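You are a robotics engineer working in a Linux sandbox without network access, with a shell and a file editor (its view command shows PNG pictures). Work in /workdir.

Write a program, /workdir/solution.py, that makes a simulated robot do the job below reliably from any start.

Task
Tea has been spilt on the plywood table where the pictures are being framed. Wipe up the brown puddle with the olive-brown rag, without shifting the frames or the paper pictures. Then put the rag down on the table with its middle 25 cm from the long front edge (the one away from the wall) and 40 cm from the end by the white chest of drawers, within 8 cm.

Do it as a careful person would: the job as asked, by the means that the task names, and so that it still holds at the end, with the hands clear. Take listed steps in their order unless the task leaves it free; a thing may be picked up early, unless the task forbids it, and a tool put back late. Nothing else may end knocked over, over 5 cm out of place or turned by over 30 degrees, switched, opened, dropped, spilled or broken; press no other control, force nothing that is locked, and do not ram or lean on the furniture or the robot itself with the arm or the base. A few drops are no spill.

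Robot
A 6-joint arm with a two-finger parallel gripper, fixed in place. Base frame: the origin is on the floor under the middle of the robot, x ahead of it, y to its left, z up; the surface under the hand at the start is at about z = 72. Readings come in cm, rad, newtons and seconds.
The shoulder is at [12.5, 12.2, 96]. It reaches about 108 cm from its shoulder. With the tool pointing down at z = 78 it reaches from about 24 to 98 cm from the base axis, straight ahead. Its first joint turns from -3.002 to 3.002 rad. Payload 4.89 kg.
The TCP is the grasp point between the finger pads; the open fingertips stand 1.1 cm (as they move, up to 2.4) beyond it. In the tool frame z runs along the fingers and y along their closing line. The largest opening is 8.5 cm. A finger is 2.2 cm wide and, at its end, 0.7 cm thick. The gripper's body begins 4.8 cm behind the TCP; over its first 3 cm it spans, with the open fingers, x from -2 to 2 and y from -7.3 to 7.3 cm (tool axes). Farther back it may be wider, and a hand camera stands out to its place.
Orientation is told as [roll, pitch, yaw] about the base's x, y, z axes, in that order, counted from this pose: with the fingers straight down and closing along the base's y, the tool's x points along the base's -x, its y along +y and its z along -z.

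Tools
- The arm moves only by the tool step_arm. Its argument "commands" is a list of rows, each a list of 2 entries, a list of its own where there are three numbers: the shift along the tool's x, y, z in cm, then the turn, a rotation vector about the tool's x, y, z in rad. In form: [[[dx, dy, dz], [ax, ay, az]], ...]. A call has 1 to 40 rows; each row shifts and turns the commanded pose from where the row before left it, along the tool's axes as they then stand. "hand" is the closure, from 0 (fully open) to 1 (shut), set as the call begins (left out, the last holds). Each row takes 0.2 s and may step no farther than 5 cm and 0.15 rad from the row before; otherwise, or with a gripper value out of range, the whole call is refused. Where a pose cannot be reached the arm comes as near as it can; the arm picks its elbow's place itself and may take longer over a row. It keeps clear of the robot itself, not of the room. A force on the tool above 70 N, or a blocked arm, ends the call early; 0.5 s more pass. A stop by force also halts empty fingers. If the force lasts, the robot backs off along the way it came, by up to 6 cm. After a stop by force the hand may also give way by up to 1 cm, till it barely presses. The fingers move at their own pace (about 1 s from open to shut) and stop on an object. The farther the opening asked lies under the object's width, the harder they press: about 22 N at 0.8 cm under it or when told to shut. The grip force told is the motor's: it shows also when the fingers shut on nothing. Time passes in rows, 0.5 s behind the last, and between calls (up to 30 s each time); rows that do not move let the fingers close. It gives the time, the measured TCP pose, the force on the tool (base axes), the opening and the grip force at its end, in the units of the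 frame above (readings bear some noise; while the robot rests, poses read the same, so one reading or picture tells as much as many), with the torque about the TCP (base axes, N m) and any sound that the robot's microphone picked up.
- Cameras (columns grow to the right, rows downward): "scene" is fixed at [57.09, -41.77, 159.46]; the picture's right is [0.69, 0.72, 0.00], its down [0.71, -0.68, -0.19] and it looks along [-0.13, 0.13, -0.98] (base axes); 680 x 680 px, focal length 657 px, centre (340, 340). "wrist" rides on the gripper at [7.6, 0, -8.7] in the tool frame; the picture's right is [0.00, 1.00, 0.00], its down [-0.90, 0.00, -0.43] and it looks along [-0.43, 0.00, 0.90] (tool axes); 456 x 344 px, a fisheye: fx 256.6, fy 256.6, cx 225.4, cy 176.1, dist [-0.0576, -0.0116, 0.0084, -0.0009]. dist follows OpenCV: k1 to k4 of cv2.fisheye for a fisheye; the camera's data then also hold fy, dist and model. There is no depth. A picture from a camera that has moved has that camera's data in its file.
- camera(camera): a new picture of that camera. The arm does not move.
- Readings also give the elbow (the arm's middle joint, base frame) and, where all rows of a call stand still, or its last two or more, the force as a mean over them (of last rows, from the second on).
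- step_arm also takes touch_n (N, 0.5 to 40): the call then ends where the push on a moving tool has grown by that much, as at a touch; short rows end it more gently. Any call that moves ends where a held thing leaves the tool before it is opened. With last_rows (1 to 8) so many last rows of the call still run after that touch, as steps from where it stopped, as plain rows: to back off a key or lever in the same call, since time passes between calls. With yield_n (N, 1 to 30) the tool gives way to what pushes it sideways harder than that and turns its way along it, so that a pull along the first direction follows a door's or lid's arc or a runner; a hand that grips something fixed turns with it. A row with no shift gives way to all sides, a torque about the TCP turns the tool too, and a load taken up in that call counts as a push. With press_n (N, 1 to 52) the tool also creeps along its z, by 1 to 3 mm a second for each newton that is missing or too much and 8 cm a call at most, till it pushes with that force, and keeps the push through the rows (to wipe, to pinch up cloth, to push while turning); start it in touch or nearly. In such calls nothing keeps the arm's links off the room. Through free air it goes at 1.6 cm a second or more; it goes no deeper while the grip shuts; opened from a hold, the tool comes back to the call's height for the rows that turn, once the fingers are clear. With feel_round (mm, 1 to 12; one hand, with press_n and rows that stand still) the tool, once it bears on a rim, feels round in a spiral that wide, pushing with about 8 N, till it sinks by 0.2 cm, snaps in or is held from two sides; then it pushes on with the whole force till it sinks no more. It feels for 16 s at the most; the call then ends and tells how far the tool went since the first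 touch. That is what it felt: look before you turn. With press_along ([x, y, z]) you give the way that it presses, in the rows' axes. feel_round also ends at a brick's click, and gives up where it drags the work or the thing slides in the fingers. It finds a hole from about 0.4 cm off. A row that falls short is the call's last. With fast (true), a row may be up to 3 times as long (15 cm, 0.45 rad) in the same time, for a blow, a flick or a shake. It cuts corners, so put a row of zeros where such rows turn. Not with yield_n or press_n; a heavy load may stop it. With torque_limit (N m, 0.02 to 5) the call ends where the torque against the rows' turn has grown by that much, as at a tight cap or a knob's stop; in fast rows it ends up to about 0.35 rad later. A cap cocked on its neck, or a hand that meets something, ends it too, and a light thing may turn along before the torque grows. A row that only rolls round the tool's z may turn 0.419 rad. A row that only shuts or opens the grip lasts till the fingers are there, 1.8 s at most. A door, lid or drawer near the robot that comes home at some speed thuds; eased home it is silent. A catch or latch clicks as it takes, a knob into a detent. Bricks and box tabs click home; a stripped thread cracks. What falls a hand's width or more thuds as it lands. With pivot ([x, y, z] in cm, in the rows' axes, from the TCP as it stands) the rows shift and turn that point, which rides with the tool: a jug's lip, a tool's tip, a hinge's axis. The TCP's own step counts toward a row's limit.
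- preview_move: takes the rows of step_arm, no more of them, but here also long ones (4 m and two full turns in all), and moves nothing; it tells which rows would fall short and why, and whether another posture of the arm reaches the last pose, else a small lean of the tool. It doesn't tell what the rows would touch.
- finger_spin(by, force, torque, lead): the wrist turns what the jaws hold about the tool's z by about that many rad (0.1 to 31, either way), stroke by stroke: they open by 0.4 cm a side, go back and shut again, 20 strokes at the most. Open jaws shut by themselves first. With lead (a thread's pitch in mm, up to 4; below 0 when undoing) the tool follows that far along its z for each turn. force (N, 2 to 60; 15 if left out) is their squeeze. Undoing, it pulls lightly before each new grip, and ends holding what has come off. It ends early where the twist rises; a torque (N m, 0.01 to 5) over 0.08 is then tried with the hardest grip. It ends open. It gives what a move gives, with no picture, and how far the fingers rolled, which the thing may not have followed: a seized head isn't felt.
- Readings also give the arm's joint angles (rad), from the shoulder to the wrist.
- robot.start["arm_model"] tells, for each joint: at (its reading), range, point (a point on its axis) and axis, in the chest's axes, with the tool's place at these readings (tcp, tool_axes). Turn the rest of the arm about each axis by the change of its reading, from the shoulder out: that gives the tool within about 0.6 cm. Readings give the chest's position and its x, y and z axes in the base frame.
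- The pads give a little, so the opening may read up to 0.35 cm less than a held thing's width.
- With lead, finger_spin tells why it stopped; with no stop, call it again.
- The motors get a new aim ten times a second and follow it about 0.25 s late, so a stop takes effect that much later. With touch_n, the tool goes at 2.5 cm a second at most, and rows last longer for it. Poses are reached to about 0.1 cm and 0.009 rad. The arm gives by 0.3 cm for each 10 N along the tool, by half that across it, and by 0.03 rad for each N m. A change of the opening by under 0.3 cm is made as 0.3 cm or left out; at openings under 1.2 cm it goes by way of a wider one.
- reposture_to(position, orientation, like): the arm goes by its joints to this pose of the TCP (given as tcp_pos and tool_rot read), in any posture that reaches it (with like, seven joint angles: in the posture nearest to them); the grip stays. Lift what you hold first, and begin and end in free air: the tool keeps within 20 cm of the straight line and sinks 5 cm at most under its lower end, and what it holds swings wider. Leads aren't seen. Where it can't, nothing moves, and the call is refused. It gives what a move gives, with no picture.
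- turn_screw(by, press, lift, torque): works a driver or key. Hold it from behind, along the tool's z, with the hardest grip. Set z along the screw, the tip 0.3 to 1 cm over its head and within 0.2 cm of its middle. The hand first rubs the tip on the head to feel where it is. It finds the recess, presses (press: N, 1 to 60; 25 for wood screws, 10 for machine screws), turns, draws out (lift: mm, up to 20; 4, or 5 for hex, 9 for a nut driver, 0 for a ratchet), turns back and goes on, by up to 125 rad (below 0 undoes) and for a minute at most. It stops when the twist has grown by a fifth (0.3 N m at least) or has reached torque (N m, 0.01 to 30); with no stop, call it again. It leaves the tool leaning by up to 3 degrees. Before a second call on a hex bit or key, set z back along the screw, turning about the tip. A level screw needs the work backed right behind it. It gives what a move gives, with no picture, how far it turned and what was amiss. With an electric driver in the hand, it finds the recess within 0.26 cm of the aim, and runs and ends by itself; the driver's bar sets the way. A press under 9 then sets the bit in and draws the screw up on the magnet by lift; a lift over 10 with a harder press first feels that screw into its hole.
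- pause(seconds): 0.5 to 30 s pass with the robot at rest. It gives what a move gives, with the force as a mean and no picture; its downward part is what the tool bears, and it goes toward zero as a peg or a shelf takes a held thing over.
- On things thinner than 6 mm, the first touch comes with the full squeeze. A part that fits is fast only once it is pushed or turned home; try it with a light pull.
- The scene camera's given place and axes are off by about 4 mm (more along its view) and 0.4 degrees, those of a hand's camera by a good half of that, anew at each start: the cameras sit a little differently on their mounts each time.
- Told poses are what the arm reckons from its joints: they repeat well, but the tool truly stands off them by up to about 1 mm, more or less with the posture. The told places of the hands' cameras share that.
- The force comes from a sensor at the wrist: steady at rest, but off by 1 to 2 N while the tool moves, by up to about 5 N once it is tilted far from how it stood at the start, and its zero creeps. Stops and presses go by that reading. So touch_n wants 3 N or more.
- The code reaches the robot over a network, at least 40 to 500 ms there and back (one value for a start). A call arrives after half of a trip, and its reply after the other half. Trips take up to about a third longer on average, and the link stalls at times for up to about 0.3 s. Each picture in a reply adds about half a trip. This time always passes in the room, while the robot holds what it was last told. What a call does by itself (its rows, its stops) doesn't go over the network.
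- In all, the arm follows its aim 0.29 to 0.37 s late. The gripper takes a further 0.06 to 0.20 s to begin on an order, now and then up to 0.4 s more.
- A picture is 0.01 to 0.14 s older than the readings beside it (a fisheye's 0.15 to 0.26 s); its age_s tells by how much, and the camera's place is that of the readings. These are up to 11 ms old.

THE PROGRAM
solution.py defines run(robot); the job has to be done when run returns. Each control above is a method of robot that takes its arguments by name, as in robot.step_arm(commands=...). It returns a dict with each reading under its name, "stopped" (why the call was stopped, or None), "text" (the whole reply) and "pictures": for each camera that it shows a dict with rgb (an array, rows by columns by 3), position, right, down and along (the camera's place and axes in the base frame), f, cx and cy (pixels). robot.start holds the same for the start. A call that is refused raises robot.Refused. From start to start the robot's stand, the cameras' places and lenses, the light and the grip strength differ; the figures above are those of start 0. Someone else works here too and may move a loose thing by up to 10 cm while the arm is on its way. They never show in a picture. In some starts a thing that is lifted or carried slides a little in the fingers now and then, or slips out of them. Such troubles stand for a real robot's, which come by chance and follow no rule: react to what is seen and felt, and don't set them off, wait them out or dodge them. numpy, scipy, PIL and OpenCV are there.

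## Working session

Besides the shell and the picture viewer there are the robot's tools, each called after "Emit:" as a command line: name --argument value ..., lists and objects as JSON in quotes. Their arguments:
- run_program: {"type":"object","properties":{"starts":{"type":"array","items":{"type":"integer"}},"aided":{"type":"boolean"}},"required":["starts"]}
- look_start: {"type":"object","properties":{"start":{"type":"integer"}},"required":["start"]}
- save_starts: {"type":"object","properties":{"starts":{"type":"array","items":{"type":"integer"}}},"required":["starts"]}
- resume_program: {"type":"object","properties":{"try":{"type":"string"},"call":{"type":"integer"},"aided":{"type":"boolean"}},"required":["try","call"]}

Start 0 reads:
clock: 0.0
tcp_pos: [59.8, -13.37, 96.81]
tool_rot: [0.0, 0.0, 0.0]
wrist_force: [0.0, 0.0, 0.0]
moment: [0.0, 0.0, 0.0]
grip_width: 8.53
gripper_force: 0.0
joint angles: [-0.489, 0.197, 0.0, 1.813, 2.011, 1.571, -0.489]
elbow: [13.69, -3.3, 137.71]
chest position: [-0.01, -0.0, 96.0]
chest axes: [[1.0, 0.0002, 0.0], [-0.0002, 1.0, 0.0], [0.0, 0.0, 1.0]]
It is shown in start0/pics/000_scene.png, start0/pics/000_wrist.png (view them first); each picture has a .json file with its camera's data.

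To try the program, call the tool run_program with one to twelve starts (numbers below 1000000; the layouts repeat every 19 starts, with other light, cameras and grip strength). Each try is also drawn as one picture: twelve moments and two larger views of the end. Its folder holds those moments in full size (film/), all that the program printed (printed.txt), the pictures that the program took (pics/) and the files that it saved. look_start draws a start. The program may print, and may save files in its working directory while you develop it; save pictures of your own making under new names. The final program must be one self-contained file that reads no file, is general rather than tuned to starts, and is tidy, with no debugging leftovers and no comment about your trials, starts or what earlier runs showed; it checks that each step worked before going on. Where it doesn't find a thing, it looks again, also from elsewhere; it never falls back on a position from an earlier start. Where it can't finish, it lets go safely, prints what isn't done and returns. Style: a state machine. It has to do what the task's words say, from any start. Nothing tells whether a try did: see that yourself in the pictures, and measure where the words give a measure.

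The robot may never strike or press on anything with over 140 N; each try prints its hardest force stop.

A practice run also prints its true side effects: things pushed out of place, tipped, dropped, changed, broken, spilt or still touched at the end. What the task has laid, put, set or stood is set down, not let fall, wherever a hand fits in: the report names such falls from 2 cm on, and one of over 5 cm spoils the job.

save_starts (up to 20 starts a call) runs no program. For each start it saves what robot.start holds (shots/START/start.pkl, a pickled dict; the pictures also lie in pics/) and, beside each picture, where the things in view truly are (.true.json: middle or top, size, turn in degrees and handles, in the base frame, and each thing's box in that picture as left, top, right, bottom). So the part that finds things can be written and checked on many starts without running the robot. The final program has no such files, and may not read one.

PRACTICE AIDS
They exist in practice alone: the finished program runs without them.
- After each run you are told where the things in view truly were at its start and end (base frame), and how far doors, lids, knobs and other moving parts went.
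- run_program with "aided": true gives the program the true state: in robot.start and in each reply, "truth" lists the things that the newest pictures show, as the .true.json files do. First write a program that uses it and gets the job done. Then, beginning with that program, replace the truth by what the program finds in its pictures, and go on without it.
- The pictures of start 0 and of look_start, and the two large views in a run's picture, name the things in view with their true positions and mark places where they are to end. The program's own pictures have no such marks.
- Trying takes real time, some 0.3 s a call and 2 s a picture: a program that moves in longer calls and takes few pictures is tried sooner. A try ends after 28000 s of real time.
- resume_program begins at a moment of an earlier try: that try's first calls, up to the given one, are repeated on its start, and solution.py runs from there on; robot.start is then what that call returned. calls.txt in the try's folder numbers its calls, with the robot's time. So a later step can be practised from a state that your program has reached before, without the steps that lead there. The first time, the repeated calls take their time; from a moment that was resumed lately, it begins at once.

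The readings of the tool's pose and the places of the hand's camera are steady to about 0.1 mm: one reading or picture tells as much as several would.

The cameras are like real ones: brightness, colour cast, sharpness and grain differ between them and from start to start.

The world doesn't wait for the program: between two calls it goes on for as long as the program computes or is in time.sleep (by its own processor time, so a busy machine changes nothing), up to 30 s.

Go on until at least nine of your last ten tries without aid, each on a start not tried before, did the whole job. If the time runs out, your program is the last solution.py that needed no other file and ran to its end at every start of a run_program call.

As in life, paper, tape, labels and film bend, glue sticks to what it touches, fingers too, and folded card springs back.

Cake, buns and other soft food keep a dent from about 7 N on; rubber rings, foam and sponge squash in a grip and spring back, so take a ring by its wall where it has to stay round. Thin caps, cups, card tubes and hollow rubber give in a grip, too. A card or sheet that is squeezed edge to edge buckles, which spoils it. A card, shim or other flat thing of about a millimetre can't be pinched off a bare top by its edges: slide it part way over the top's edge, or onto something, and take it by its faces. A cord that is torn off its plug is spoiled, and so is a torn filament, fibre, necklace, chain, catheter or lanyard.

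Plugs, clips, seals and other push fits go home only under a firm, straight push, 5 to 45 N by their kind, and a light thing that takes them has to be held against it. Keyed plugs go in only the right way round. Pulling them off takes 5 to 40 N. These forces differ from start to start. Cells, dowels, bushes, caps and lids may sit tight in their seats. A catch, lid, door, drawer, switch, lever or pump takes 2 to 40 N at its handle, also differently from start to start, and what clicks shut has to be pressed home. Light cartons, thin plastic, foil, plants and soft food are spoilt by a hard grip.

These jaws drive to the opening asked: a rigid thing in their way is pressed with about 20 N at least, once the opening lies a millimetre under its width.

```bash
cd /workdir; ls -laR . | head -50; cat start0/pics/*.json
```

```text
.:
total 16
drwxr-xr-x  4 agent agent 4096 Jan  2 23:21 .
drwxr-xr-x 22 root  root  4096 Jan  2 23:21 ..
drwxr-xr-x  2 agent agent 4096 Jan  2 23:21 pics
drwxr-xr-x  3 agent agent 4096 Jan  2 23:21 start0

./pics:
total 8
drwxr-xr-x 2 agent agent 4096 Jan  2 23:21 .
drwxr-xr-x 4 agent agent 4096 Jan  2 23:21 ..

./start0:
total 12
drwxr-xr-x 3 agent agent 4096 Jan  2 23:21 .
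drwxr-xr-x 4 agent agent 4096 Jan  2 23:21 ..
drwxr-xr-x 2 agent agent 4096 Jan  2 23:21 pics

./start0/pics:
total 880
drwxr-xr-x 2 agent agent   4096 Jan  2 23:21 .
drwxr-xr-x 3 agent agent   4096 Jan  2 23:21 ..
-rw-r--r-- 1 agent agent    196 Jan  1  1970 000_scene.json
-rw-r--r-- 1 agent agent 644894 Jan  1  1970 000_scene.png
-rw-r--r-- 1 agent agent    270 Jan  1  1970 000_wrist.json
-rw-r--r-- 1 agent agent 233893 Jan  1  1970 000_wrist.png
{"position": [57.09, -41.77, 159.46], "right": [0.6894, 0.7244, 0.0], "down": [0.7118, -0.6773, -0.1859], "along": [-0.1347, 0.1281, -0.9826], "f": 656.6, "cx": 340.0, "cy": 340.0, "age_s": 0.109}{"position": [52.3, -13.5, 105.39], "right": [0.0011, 1.0, 0.0023], "down": [0.9021, -0.0018, 0.4316], "along": [0.4316, 0.0016, -0.9021], "f": 256.6, "cx": 225.4, "cy": 176.1, "fy": 256.6, "dist": [-0.0576, -0.0116, 0.0084, -0.0009], "model": "fisheye", "age_s": 0.244}
```

View /workdir/start0/pics/000_scene.png

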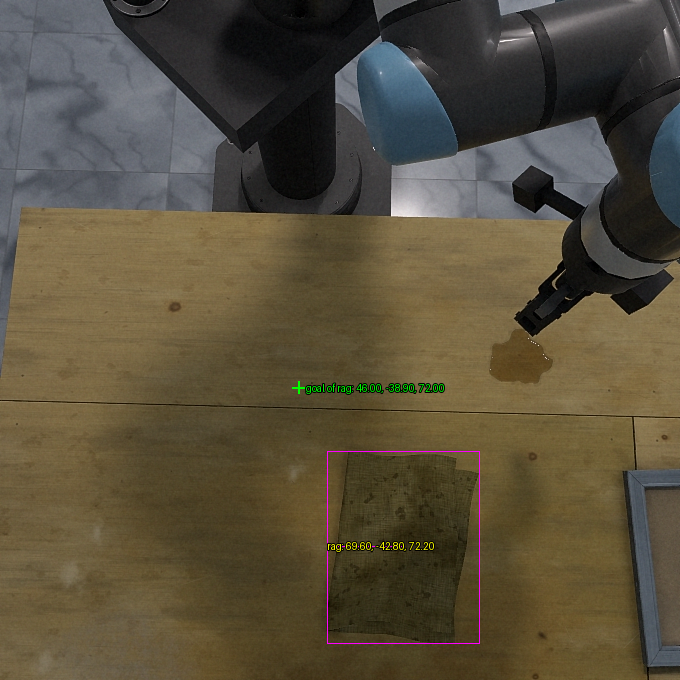

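View /workdir/start0/pics/000_wrist.png

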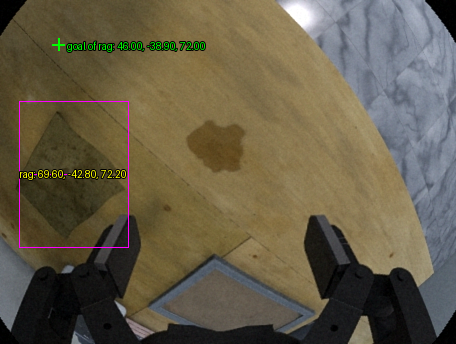

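Emit:
save_starts --starts '[0,1,2,3,4,5,6,7,8,9,10,11,12,13,14,15,16,17,18]'

```text
shots/0: start.pkl, pics/000_scene.true.json, pics/000_wrist.true.json
shots/1: start.pkl, pics/000_scene.true.json, pics/000_wrist.true.json
shots/2: start.pkl, pics/000_scene.true.json, pics/000_wrist.true.json
shots/3: start.pkl, pics/000_scene.true.json, pics/000_wrist.true.json
shots/4: start.pkl, pics/000_scene.true.json, pics/000_wrist.true.json
shots/5: start.pkl, pics/000_scene.true.json, pics/000_wrist.true.json
shots/6: start.pkl, pics/000_scene.true.json, pics/000_wrist.true.json
shots/7: start.pkl, pics/000_scene.true.json, pics/000_wrist.true.json
shots/8: start.pkl, pics/000_scene.true.json, pics/000_wrist.true.json
shots/9: start.pkl, pics/000_scene.true.json, pics/000_wrist.true.json
shots/10: start.pkl, pics/000_scene.true.json, pics/000_wrist.true.json
shots/11: start.pkl, pics/000_scene.true.json, pics/000_wrist.true.json
shots/12: start.pkl, pics/000_scene.true.json, pics/000_wrist.true.json
shots/13: start.pkl, pics/000_scene.true.json, pics/000_wrist.true.json
shots/14: start.pkl, pics/000_scene.true.json, pics/000_wrist.true.json
shots/15: start.pkl, pics/000_scene.true.json, pics/000_wrist.true.json
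shots/16: start.pkl, pics/000_scene.true.json, pics/000_wrist.true.json
shots/17: start.pkl, pics/000_scene.true.json, pics/000_wrist.true.json
shots/18: start.pkl, pics/000_scene.true.json, pics/000_wrist.true.json
```

```bash
cd /workdir; ls -R shots/0; cat shots/0/pics/*.true.json; python3 -c "
import pickle
s=pickle.load(open('shots/0/start.pkl','rb'))
for k,v in s.items():
    if k=='pictures':
        for c,d in v.items(): print(c,{a:(b if a!='rgb' else b.shape) for a,b in d.items()})
    else: print(k,v)
import json
for i in range(19):
    s=pickle.load(open(f'shots/{i}/start.pkl','rb'))
    print(i,s['tcp_pos'],s['tool_rot'],s['pictures']['scene']['position'],s['pictures']['scene']['right'],s['pictures']['scene']['along'],s['pictures']['scene']['f'], s.get('chest position'))
    print('   ',open(f'shots/{i}/pics/000_scene.true.json').read())
"; nproc; python3 -V; pip list 2>/dev/null
```

```text
shots/0:
pics
start.pkl

shots/0/pics:
000_scene.json
000_scene.png
000_scene.true.json
000_wrist.json
000_wrist.png
000_wrist.true.json
{"time_s": 0.0, "things": [{"name": "rag", "centre": [69.6, -42.8, 72.2], "corners": [[82.9, -46.1, 72.1], [70.5, -29.0, 72.1], [56.7, -39.4, 72.8], [70.7, -56.7, 72.7]], "top_z": 73.3, "own_corners": [[70.5, -29.0, 72.1], [67.1, -29.8, 72.3], [81.7, -45.7, 72.4], [82.9, -46.1, 72.1]], "lies_open": 0.5, "box": [327, 451, 479, 643]}, {"name": "plywood table", "top": [79.2, -26.9, 72.0], "size": [142.0, 78.0], "yaw": -135.0}]}{"time_s": 0.0, "things": [{"name": "rag", "centre": [69.6, -42.8, 72.2], "corners": [[82.9, -46.1, 72.1], [70.5, -29.0, 72.1], [56.7, -39.4, 72.8], [70.7, -56.7, 72.7]], "top_z": 73.3, "own_corners": [[70.5, -29.0, 72.1], [67.1, -29.8, 72.3], [81.7, -45.7, 72.4], [82.9, -46.1, 72.1]], "lies_open": 0.5, "box": [19,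 101, 128, 247]}, {"name": "plywood table", "top": [79.2, -26.9, 72.0], "size": [142.0, 78.0], "yaw": -135.0}]}stopped None
text clock: 0.0
tcp_pos: [59.8, -13.37, 96.81]
tool_rot: [0.0, 0.0, 0.0]
wrist_force: [0.0, 0.0, 0.0]
moment: [0.0, 0.0, 0.0]
grip_width: 8.53
gripper_force: 0.0
joint angles: [-0.489, 0.197, 0.0, 1.813, 2.011, 1.571, -0.489]
elbow: [13.69, -3.3, 137.71]
chest position: [-0.01, -0.0, 96.0]
chest axes: [[1.0, 0.0002, 0.0], [-0.0002, 1.0, 0.0], [0.0, 0.0, 1.0]]
clock 0.0
tcp_pos [59.8, -13.37, 96.81]
tool_rot [0.0, 0.0, 0.0]
wrist_force [0.0, 0.0, 0.0]
moment [0.0, 0.0, 0.0]
grip_width 8.53
gripper_force 0.0
joint angles [-0.489, 0.197, 0.0, 1.813, 2.011, 1.571, -0.489]
elbow [13.69, -3.3, 137.71]
chest position [-0.01, -0.0, 96.0]
chest axes [[1.0, 0.0002, 0.0], [-0.0002, 1.0, 0.0], [0.0, 0.0, 1.0]]
scene {'position': array([ 57.09, -41.77, 159.46]), 'right': array([0.6894, 0.7244, 0.    ]), 'down': array([ 0.7118, -0.6773, -0.1859]), 'along': array([-0.1347,  0.1281, -0.9826]), 'f': 656.6, 'cx': 340.0, 'cy': 340.0, 'age_s': 0.109, 'rgb': (680, 680, 3)}
wrist {'position': array([ 52.3 , -13.5 , 105.39]), 'right': array([0.0011, 1.    , 0.0023]), 'down': array([ 0.9021, -0.0018,  0.4316]), 'along': array([ 0.4316,  0.0016, -0.9021]), 'f': 256.6, 'cx': 225.4, 'cy': 176.1, 'fy': 256.6, 'dist': array([-0.0576, -0.0116,  0.0084, -0.0009]), 'model': 'fisheye', 'age_s': 0.244, 'rgb': (344, 456, 3)}
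arm_model {'at': [-0.48817, 0.1967, 0.0, 1.81375, 2.01114, 1.57027, -0.48852], 'range': [[-2.96706, 2.96706], [-1.65806, 1.95477], [0.0, 0.0], [0.03491, 2.86234], [-1.15192, 4.76475], [-2.96706, 2.96706], [-3.05433, 3.05433]], 'point': [[6.0, 0.0, 0.0], [12.47, 12.19, 0.0], [12.47, 12.19, 0.0], [13.67, -3.28, 41.68], [44.99, -19.92, 24.99], [50.95, -8.7, 24.99], [59.79, -13.39, 15.0]], 'axis': [[0.0, 0.0, 1.0], [0.4691, 0.8832, 0.0], [0.0, 0.0, 0.0], [0.4691, 0.8832, 0.0], [-0.4691, -0.8832, 0.0], [-0.8832, 0.4691, -0.0006], [0.0008, 0.0001, -1.0]], 'slides': [False, False, False, False, False, False, False], 'tcp': [59.8, -13.39, 0.8], 'tool_axes': [[-1.0, -0.0003, -0.0008], [-0.0003, 1.0, 0.0001], [0.0008, 0.0001, -1.0]]}
0 [59.8, -13.37, 96.81] [0.0, 0.0, 0.0] [ 57.09 -41.77 159.46] [0.6894 0.7244 0.    ] [-0.1347  0.1281 -0.9826] 656.6 [-0.01, -0.0, 96.0]
    {"time_s": 0.0, "things": [{"name": "rag", "centre": [69.6, -42.8, 72.2], "corners": [[82.9, -46.1, 72.1], [70.5, -29.0, 72.1], [56.7, -39.4, 72.8], [70.7, -56.7, 72.7]], "top_z": 73.3, "own_corners": [[70.5, -29.0, 72.1], [67.1, -29.8, 72.3], [81.7, -45.7, 72.4], [82.9, -46.1, 72.1]], "lies_open": 0.5, "box": [327, 451, 479, 643]}, {"name": "plywood table", "top": [79.2, -26.9, 72.0], "size": [142.0, 78.0], "yaw": -135.0}]}
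1 [55.95, -23.29, 99.12] [-0.002, 0.0, 0.002] [ 38.81 -47.44 160.28] [ 0.9144 -0.4049  0.    ] [ 0.0763  0.1723 -0.9821] 696.3 [-0.01, -0.02, 95.99]
    {"time_s": 0.0, "things": [{"name": "rag", "centre": [62.6, -49.9, 72.2], "corners": [[75.8, -53.1, 72.1], [63.5, -36.1, 72.1], [49.6, -46.5, 72.8], [63.7, -63.8, 72.7]], "top_z": 73.3, "own_corners": [[63.5, -36.1, 72.1], [60.0, -36.9, 72.3], [74.6, -52.8, 72.4], [75.8, -53.1, 72.1]], "lies_open": 0.5, "box": [416, 319, 626, 521]}, {"name": "plywood table", "top": [72.1, -33.9, 72.0], "size": [142.0, 78.0], "yaw": -135.0}]}
2 [36.16, -33.09, 92.23] [0.0, 0.0, 0.001] [ 61.9  -57.48 156.75] [0.9407 0.3391 0.    ] [-0.1295  0.3592 -0.9242] 769.4 [-0.02, 0.01, 96.0]
    {"time_s": 0.0, "things": [{"name": "rag", "centre": [69.6, -49.9, 72.2], "corners": [[82.9, -53.1, 72.1], [70.5, -36.1, 72.1], [56.7, -46.5, 72.8], [70.7, -63.8, 72.7]], "top_z": 73.3, "own_corners": [[70.5, -36.1, 72.1], [67.1, -36.9, 72.3], [81.7, -52.8, 72.4], [82.9, -53.1, 72.1]], "lies_open": 0.5, "box": [324, 486, 539, 680]}, {"name": "plywood table", "top": [79.2, -33.9, 72.0], "size": [142.0, 78.0], "yaw": -135.0}]}
3 [50.05, -26.2, 92.77] [0.0, 0.0, 0.0] [ 67.03 -26.41 158.77] [-0.0562  0.9984  0.    ] [-0.223  -0.0125 -0.9747] 751.8 [-0.0, -0.01, 96.0]
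    {"time_s": 0.0, "things": [{"name": "rag", "centre": [66.1, -46.3, 72.2], "corners": [[79.4, -49.6, 72.1], [67.0, -32.6, 72.1], [53.1, -43.0, 72.8], [67.2, -60.2, 72.7]], "top_z": 73.3, "own_corners": [[67.0, -32.6, 72.1], [63.6, -33.3, 72.3], [78.2, -49.2, 72.4], [79.4, -49.6, 72.1]], "lies_open": 0.5, "box": [35, 382, 283, 618]}, {"name": "plywood table", "top": [75.7, -30.4, 72.0], "size": [142.0, 78.0], "yaw": -135.0}]}
4 [34.4, -36.08, 93.31] [0.0, 0.0, 0.004] [ 62.94  -4.17 156.38] [-0.906   0.4233  0.    ] [-0.1505 -0.3222 -0.9346] 729.7 [0.01, 0.01, 96.0]
    {"time_s": 0.0, "things": [{"name": "rag", "centre": [69.6, -42.8, 72.2], "corners": [[82.9, -46.1, 72.1], [70.5, -29.0, 72.1], [56.7, -39.4, 72.8], [70.7, -56.7, 72.7]], "top_z": 73.3, "own_corners": [[70.5, -29.0, 72.1], [67.1, -29.8, 72.3], [81.7, -45.7, 72.4], [82.9, -46.1, 72.1]], "lies_open": 0.5, "box": [40, 245, 260, 439]}, {"name": "plywood table", "top": [79.2, -26.9, 72.0], "size": [142.0, 78.0], "yaw": -135.0}]}
5 [42.55, -30.65, 91.94] [0.002, 0.0, 0.002] [ 26.88 -39.15 195.21] [ 0.4492 -0.8934  0.    ] [ 0.1378  0.0693 -0.988 ] 934.1 [-0.0, -0.0, 96.02]
    {"time_s": 0.0, "things": [{"name": "rag", "centre": [62.6, -49.9, 72.2], "corners": [[75.8, -53.1, 72.1], [63.5, -36.1, 72.1], [49.6, -46.5, 72.8], [63.7, -63.8, 72.7]], "top_z": 73.3, "own_corners": [[63.5, -36.1, 72.1], [60.0, -36.9, 72.3], [74.6, -52.8, 72.4], [75.8, -53.1, 72.1]], "lies_open": 0.5, "box": [435, 206, 628, 354]}, {"name": "plywood table", "top": [72.1, -33.9, 72.0], "size": [142.0, 78.0], "yaw": -135.0}]}
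6 [55.29, 9.25, 92.8] [0.0, 0.002, 0.002] [ 65.49 -28.79 168.37] [0.5488 0.836  0.    ] [-0.1302  0.0855 -0.9878] 680.1 [0.0, 0.01, 95.98]
    {"time_s": 0.0, "things": [{"name": "rag", "centre": [69.6, -49.9, 72.2], "corners": [[82.9, -53.1, 72.1], [70.5, -36.1, 72.1], [56.7, -46.5, 72.8], [70.7, -63.8, 72.7]], "top_z": 73.3, "own_corners": [[70.5, -36.1, 72.1], [67.1, -36.9, 72.3], [81.7, -52.8, 72.4], [82.9, -53.1, 72.1]], "lies_open": 0.5, "box": [141, 462, 314, 656]}, {"name": "plywood table", "top": [79.2, -33.9, 72.0], "size": [142.0, 78.0], "yaw": -135.0}]}
7 [36.72, -47.19, 93.95] [0.0, 0.0, 0.0] [ 78.54  -7.67 189.66] [-0.5754  0.8179  0.    ] [-0.2995 -0.2107 -0.9306] 934.1 [0.01, -0.02, 96.01]
    {"time_s": 0.0, "things": [{"name": "rag", "centre": [66.1, -46.3, 72.2], "corners": [[79.4, -49.6, 72.1], [67.0, -32.6, 72.1], [53.1, -43.0, 72.8], [67.2, -60.2, 72.7]], "top_z": 73.3, "own_corners": [[67.0, -32.6, 72.1], [63.6, -33.3, 72.3], [78.2, -49.2, 72.4], [79.4, -49.6, 72.1]], "lies_open": 0.5, "box": [63, 376, 244, 510]}, {"name": "plywood table", "top": [75.7, -30.4, 72.0], "size": [142.0, 78.0], "yaw": -135.0}]}
8 [37.05, -48.19, 94.99] [0.0, 0.0, 0.0] [ 62.25 -20.42 160.47] [-0.4784  0.8781  0.    ] [-0.1951 -0.1063 -0.975 ] 669.9 [-0.02, -0.01, 96.0]
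    {"time_s": 0.0, "things": [{"name": "rag", "centre": [69.6, -42.8, 72.2], "corners": [[82.9, -46.1, 72.1], [70.5, -29.0, 72.1], [56.7, -39.4, 72.8], [70.7, -56.7, 72.7]], "top_z": 73.3, "own_corners": [[70.5, -29.0, 72.1], [67.1, -29.8, 72.3], [81.7, -45.7, 72.4], [82.9, -46.1, 72.1]], "lies_open": 0.5, "box": [70, 383, 263, 539]}, {"name": "plywood table", "top": [79.2, -26.9, 72.0], "size": [142.0, 78.0], "yaw": -135.0}]}
9 [34.6, -27.58, 96.05] [0.002, 0.001, 0.0] [ 59.63 -47.53 158.95] [0.7416 0.6708 0.    ] [-0.1883  0.2081 -0.9598] 733.6 [0.01, -0.01, 95.99]
    {"time_s": 0.0, "things": [{"name": "rag", "centre": [62.6, -49.9, 72.2], "corners": [[75.8, -53.1, 72.1], [63.5, -36.1, 72.1], [49.6, -46.5, 72.8], [63.7, -63.8, 72.7]], "top_z": 73.3, "own_corners": [[63.5, -36.1, 72.1], [60.0, -36.9, 72.3], [74.6, -52.8, 72.4], [75.8, -53.1, 72.1]], "lies_open": 0.5, "box": [265, 481, 430, 680]}, {"name": "plywood table", "top": [72.1, -33.9, 72.0], "size": [142.0, 78.0], "yaw": -135.0}]}
10 [34.97, -34.93, 93.88] [-0.002, 0.0, 0.002] [ 59.3  -16.78 159.19] [-0.923   0.3849  0.    ] [-0.0927 -0.2224 -0.9705] 712.5 [-0.01, -0.01, 95.99]
    {"time_s": 0.0, "things": [{"name": "rag", "centre": [69.6, -49.9, 72.2], "corners": [[82.9, -53.1, 72.1], [70.5, -36.1, 72.1], [56.7, -46.5, 72.8], [70.7, -63.8, 72.7]], "top_z": 73.3, "own_corners": [[70.5, -36.1, 72.1], [67.1, -36.9, 72.3], [81.7, -52.8, 72.4], [82.9, -53.1, 72.1]], "lies_open": 0.5, "box": [53, 210, 264, 403]}, {"name": "plywood table", "top": [79.2, -33.9, 72.0], "size": [142.0, 78.0], "yaw": -135.0}]}
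11 [21.48, -43.12, 96.45] [0.0, 0.0, 0.0] [ 63.52  -8.16 194.23] [-0.8398  0.5428  0.    ] [-0.1539 -0.2381 -0.959 ] 934.1 [0.0, 0.01, 95.99]
    {"time_s": 0.0, "things": [{"name": "rag", "centre": [66.1, -46.3, 72.2], "corners": [[79.4, -49.6, 72.1], [67.0, -32.6, 72.1], [53.1, -43.0, 72.8], [67.2, -60.2, 72.7]], "top_z": 73.3, "own_corners": [[67.0, -32.6, 72.1], [63.6, -33.4, 72.3], [78.2, -49.2, 72.4], [79.4, -49.6, 72.1]], "lies_open": 0.5, "box": [72, 302, 266, 471]}, {"name": "plywood table", "top": [75.7, -30.4, 72.0], "size": [142.0, 78.0], "yaw": -135.0}]}
12 [58.51, -1.2, 92.45] [0.0, 0.002, 0.0] [ 32.6  -42.85 161.56] [ 0.5914 -0.8064  0.    ] [ 0.1827  0.134  -0.974 ] 685.5 [0.01, 0.01, 96.01]
    {"time_s": 0.0, "things": [{"name": "rag", "centre": [62.6, -49.9, 72.2], "corners": [[75.8, -53.1, 72.1], [63.5, -36.1, 72.1], [49.6, -46.5, 72.8], [63.7, -63.8, 72.7]], "top_z": 73.3, "own_corners": [[63.5, -36.1, 72.1], [60.0, -36.9, 72.3], [74.6, -52.8, 72.4], [75.8, -53.1, 72.1]], "lies_open": 0.5, "box": [427, 277, 613, 404]}, {"name": "plywood table", "top": [72.1, -33.9, 72.0], "size": [142.0, 78.0], "yaw": -135.0}]}
13 [21.75, -51.59, 91.64] [-0.005, 0.002, -0.003] [ 72.86 -23.55 159.26] [-0.3847  0.9231  0.    ] [-0.3602 -0.1501 -0.9207] 673.7 [0.01, 0.01, 95.98]
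    {"time_s": 0.0, "things": [{"name": "rag", "centre": [69.6, -49.9, 72.2], "corners": [[82.9, -53.2, 72.1], [70.5, -36.1, 72.1], [56.7, -46.5, 72.8], [70.7, -63.8, 72.7]], "top_z": 73.3, "own_corners": [[70.5, -36.1, 72.1], [67.1, -36.9, 72.3], [81.7, -52.8, 72.4], [82.9, -53.2, 72.1]], "lies_open": 0.5, "box": [55, 427, 256, 602]}, {"name": "plywood table", "top": [79.2, -33.9, 72.0], "size": [142.0, 78.0], "yaw": -135.0}]}
14 [52.51, -24.41, 93.17] [0.0, 0.0, 0.0] [ 72.07 -44.24 155.85] [0.5651 0.825  0.    ] [-0.3045  0.2085 -0.9294] 788.9 [0.02, 0.01, 95.99]
    {"time_s": 0.0, "things": [{"name": "rag", "centre": [66.1, -46.3, 72.2], "corners": [[79.4, -49.6, 72.1], [67.0, -32.6, 72.1], [53.1, -43.0, 72.8], [67.2, -60.2, 72.7]], "top_z": 73.3, "own_corners": [[67.0, -32.6, 72.1], [63.6, -33.3, 72.3], [78.2, -49.2, 72.4], [79.4, -49.6, 72.1]], "lies_open": 0.5, "box": [180, 493, 401, 680]}, {"name": "plywood table", "top": [75.7, -30.4, 72.0], "size": [142.0, 78.0], "yaw": -135.0}]}
15 [21.35, -40.31, 96.69] [0.0, 0.0, 0.0] [ 53.99 -21.24 161.88] [-0.9934  0.1151  0.    ] [-0.026  -0.2245 -0.9741] 610.3 [-0.01, 0.02, 96.01]
    {"time_s": 0.0, "things": [{"name": "rag", "centre": [69.6, -49.9, 72.2], "corners": [[82.9, -53.2, 72.1], [70.5, -36.1, 72.1], [56.7, -46.5, 72.8], [70.7, -63.8, 72.7]], "top_z": 73.3, "own_corners": [[70.5, -36.1, 72.1], [67.1, -36.9, 72.3], [81.7, -52.8, 72.4], [82.9, -53.2, 72.1]], "lies_open": 0.5, "box": [126, 217, 300, 391]}, {"name": "plywood table", "top": [79.2, -33.9, 72.0], "size": [142.0, 78.0], "yaw": -135.0}]}
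16 [39.85, -20.98, 91.32] [0.0, 0.0, 0.0] [ 70.82 -46.31 155.83] [0.6374 0.7705 0.    ] [-0.2861  0.2366 -0.9285] 776.9 [-0.0, 0.01, 96.01]
    {"time_s": 0.0, "things": [{"name": "rag", "centre": [66.1, -46.3, 72.2], "corners": [[79.4, -49.6, 72.1], [67.0, -32.6, 72.1], [53.1, -43.0, 72.8], [67.2, -60.2, 72.7]], "top_z": 73.3, "own_corners": [[67.0, -32.6, 72.1], [63.6, -33.3, 72.3], [78.2, -49.2, 72.4], [79.4, -49.6, 72.1]], "lies_open": 0.5, "box": [213, 500, 417, 680]}, {"name": "plywood table", "top": [75.7, -30.4, 72.0], "size": [142.0, 78.0], "yaw": -135.0}]}
17 [49.9, -2.25, 96.32] [0.0, 0.0, 0.002] [ 26.35 -42.08 158.36] [ 0.422  -0.9066  0.    ] [ 0.3059  0.1424 -0.9414] 690.8 [0.02, -0.0, 96.0]
    {"time_s": 0.0, "things": [{"name": "rag", "centre": [69.6, -49.9, 72.2], "corners": [[82.9, -53.1, 72.1], [70.5, -36.1, 72.1], [56.7, -46.5, 72.8], [70.7, -63.8, 72.7]], "top_z": 73.3, "own_corners": [[70.5, -36.1, 72.1], [67.1, -36.9, 72.3], [81.7, -52.8, 72.4], [82.9, -53.1, 72.1]], "lies_open": 0.5, "box": [431, 234, 631, 377]}, {"name": "plywood table", "top": [79.2, -33.9, 72.0], "size": [142.0, 78.0], "yaw": -135.0}]}
18 [41.12, -21.85, 99.8] [-0.002, 0.0, 0.0] [ 62.06 -32.78 159.99] [0.4195 0.9077 0.    ] [-0.1999  0.0924 -0.9754] 677.1 [-0.02, -0.01, 96.0]
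    {"time_s": 0.0, "things": [{"name": "rag", "centre": [66.1, -46.3, 72.2], "corners": [[79.4, -49.6, 72.1], [67.0, -32.6, 72.1], [53.1, -43.0, 72.8], [67.2, -60.2, 72.7]], "top_z": 73.3, "own_corners": [[67.0, -32.6, 72.1], [63.6, -33.3, 72.3], [78.2, -49.2, 72.4], [79.4, -49.6, 72.1]], "lies_open": 0.5, "box": [160, 461, 365, 680]}, {"name": "plywood table", "top": [75.7, -30.4, 72.0], "size": [142.0, 78.0], "yaw": -135.0}]}
2
Python 3.13.15
```

```bash
cd /workdir; mkdir -p w; python3 -c "
import pickle, numpy as np, cv2
S=[pickle.load(open(f'shots/{i}/start.pkl','rb')) for i in range(19)]
for n,rng in enumerate([range(0,6),range(6,12),range(12,18)]):
    ims=[]
    for i in rng:
        a=S[i]['pictures']['scene']['rgb'][:,:,::-1].copy(); cv2.putText(a,str(i),(10,30),0,1,(0,0,255),2); ims.append(a)
    cv2.imwrite(f'w/sc{n}.png',np.vstack([np.hstack(ims[:3]),np.hstack(ims[3:])]))
ims=[]
for i in range(19):
    a=S[i]['pictures']['wrist']['rgb'][:,:,::-1].copy(); cv2.putText(a,str(i),(10,30),0,1,(0,0,255),2); ims.append(a)
ims.append(cv2.resize(S[18]['pictures']['scene']['rgb'][:,:,::-1],(456,344)))
cv2.imwrite('w/wr.png',np.vstack([np.hstack(ims[k*4:k*4+4]) for k in range(5)]))
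"
```

```text
(no output)
```

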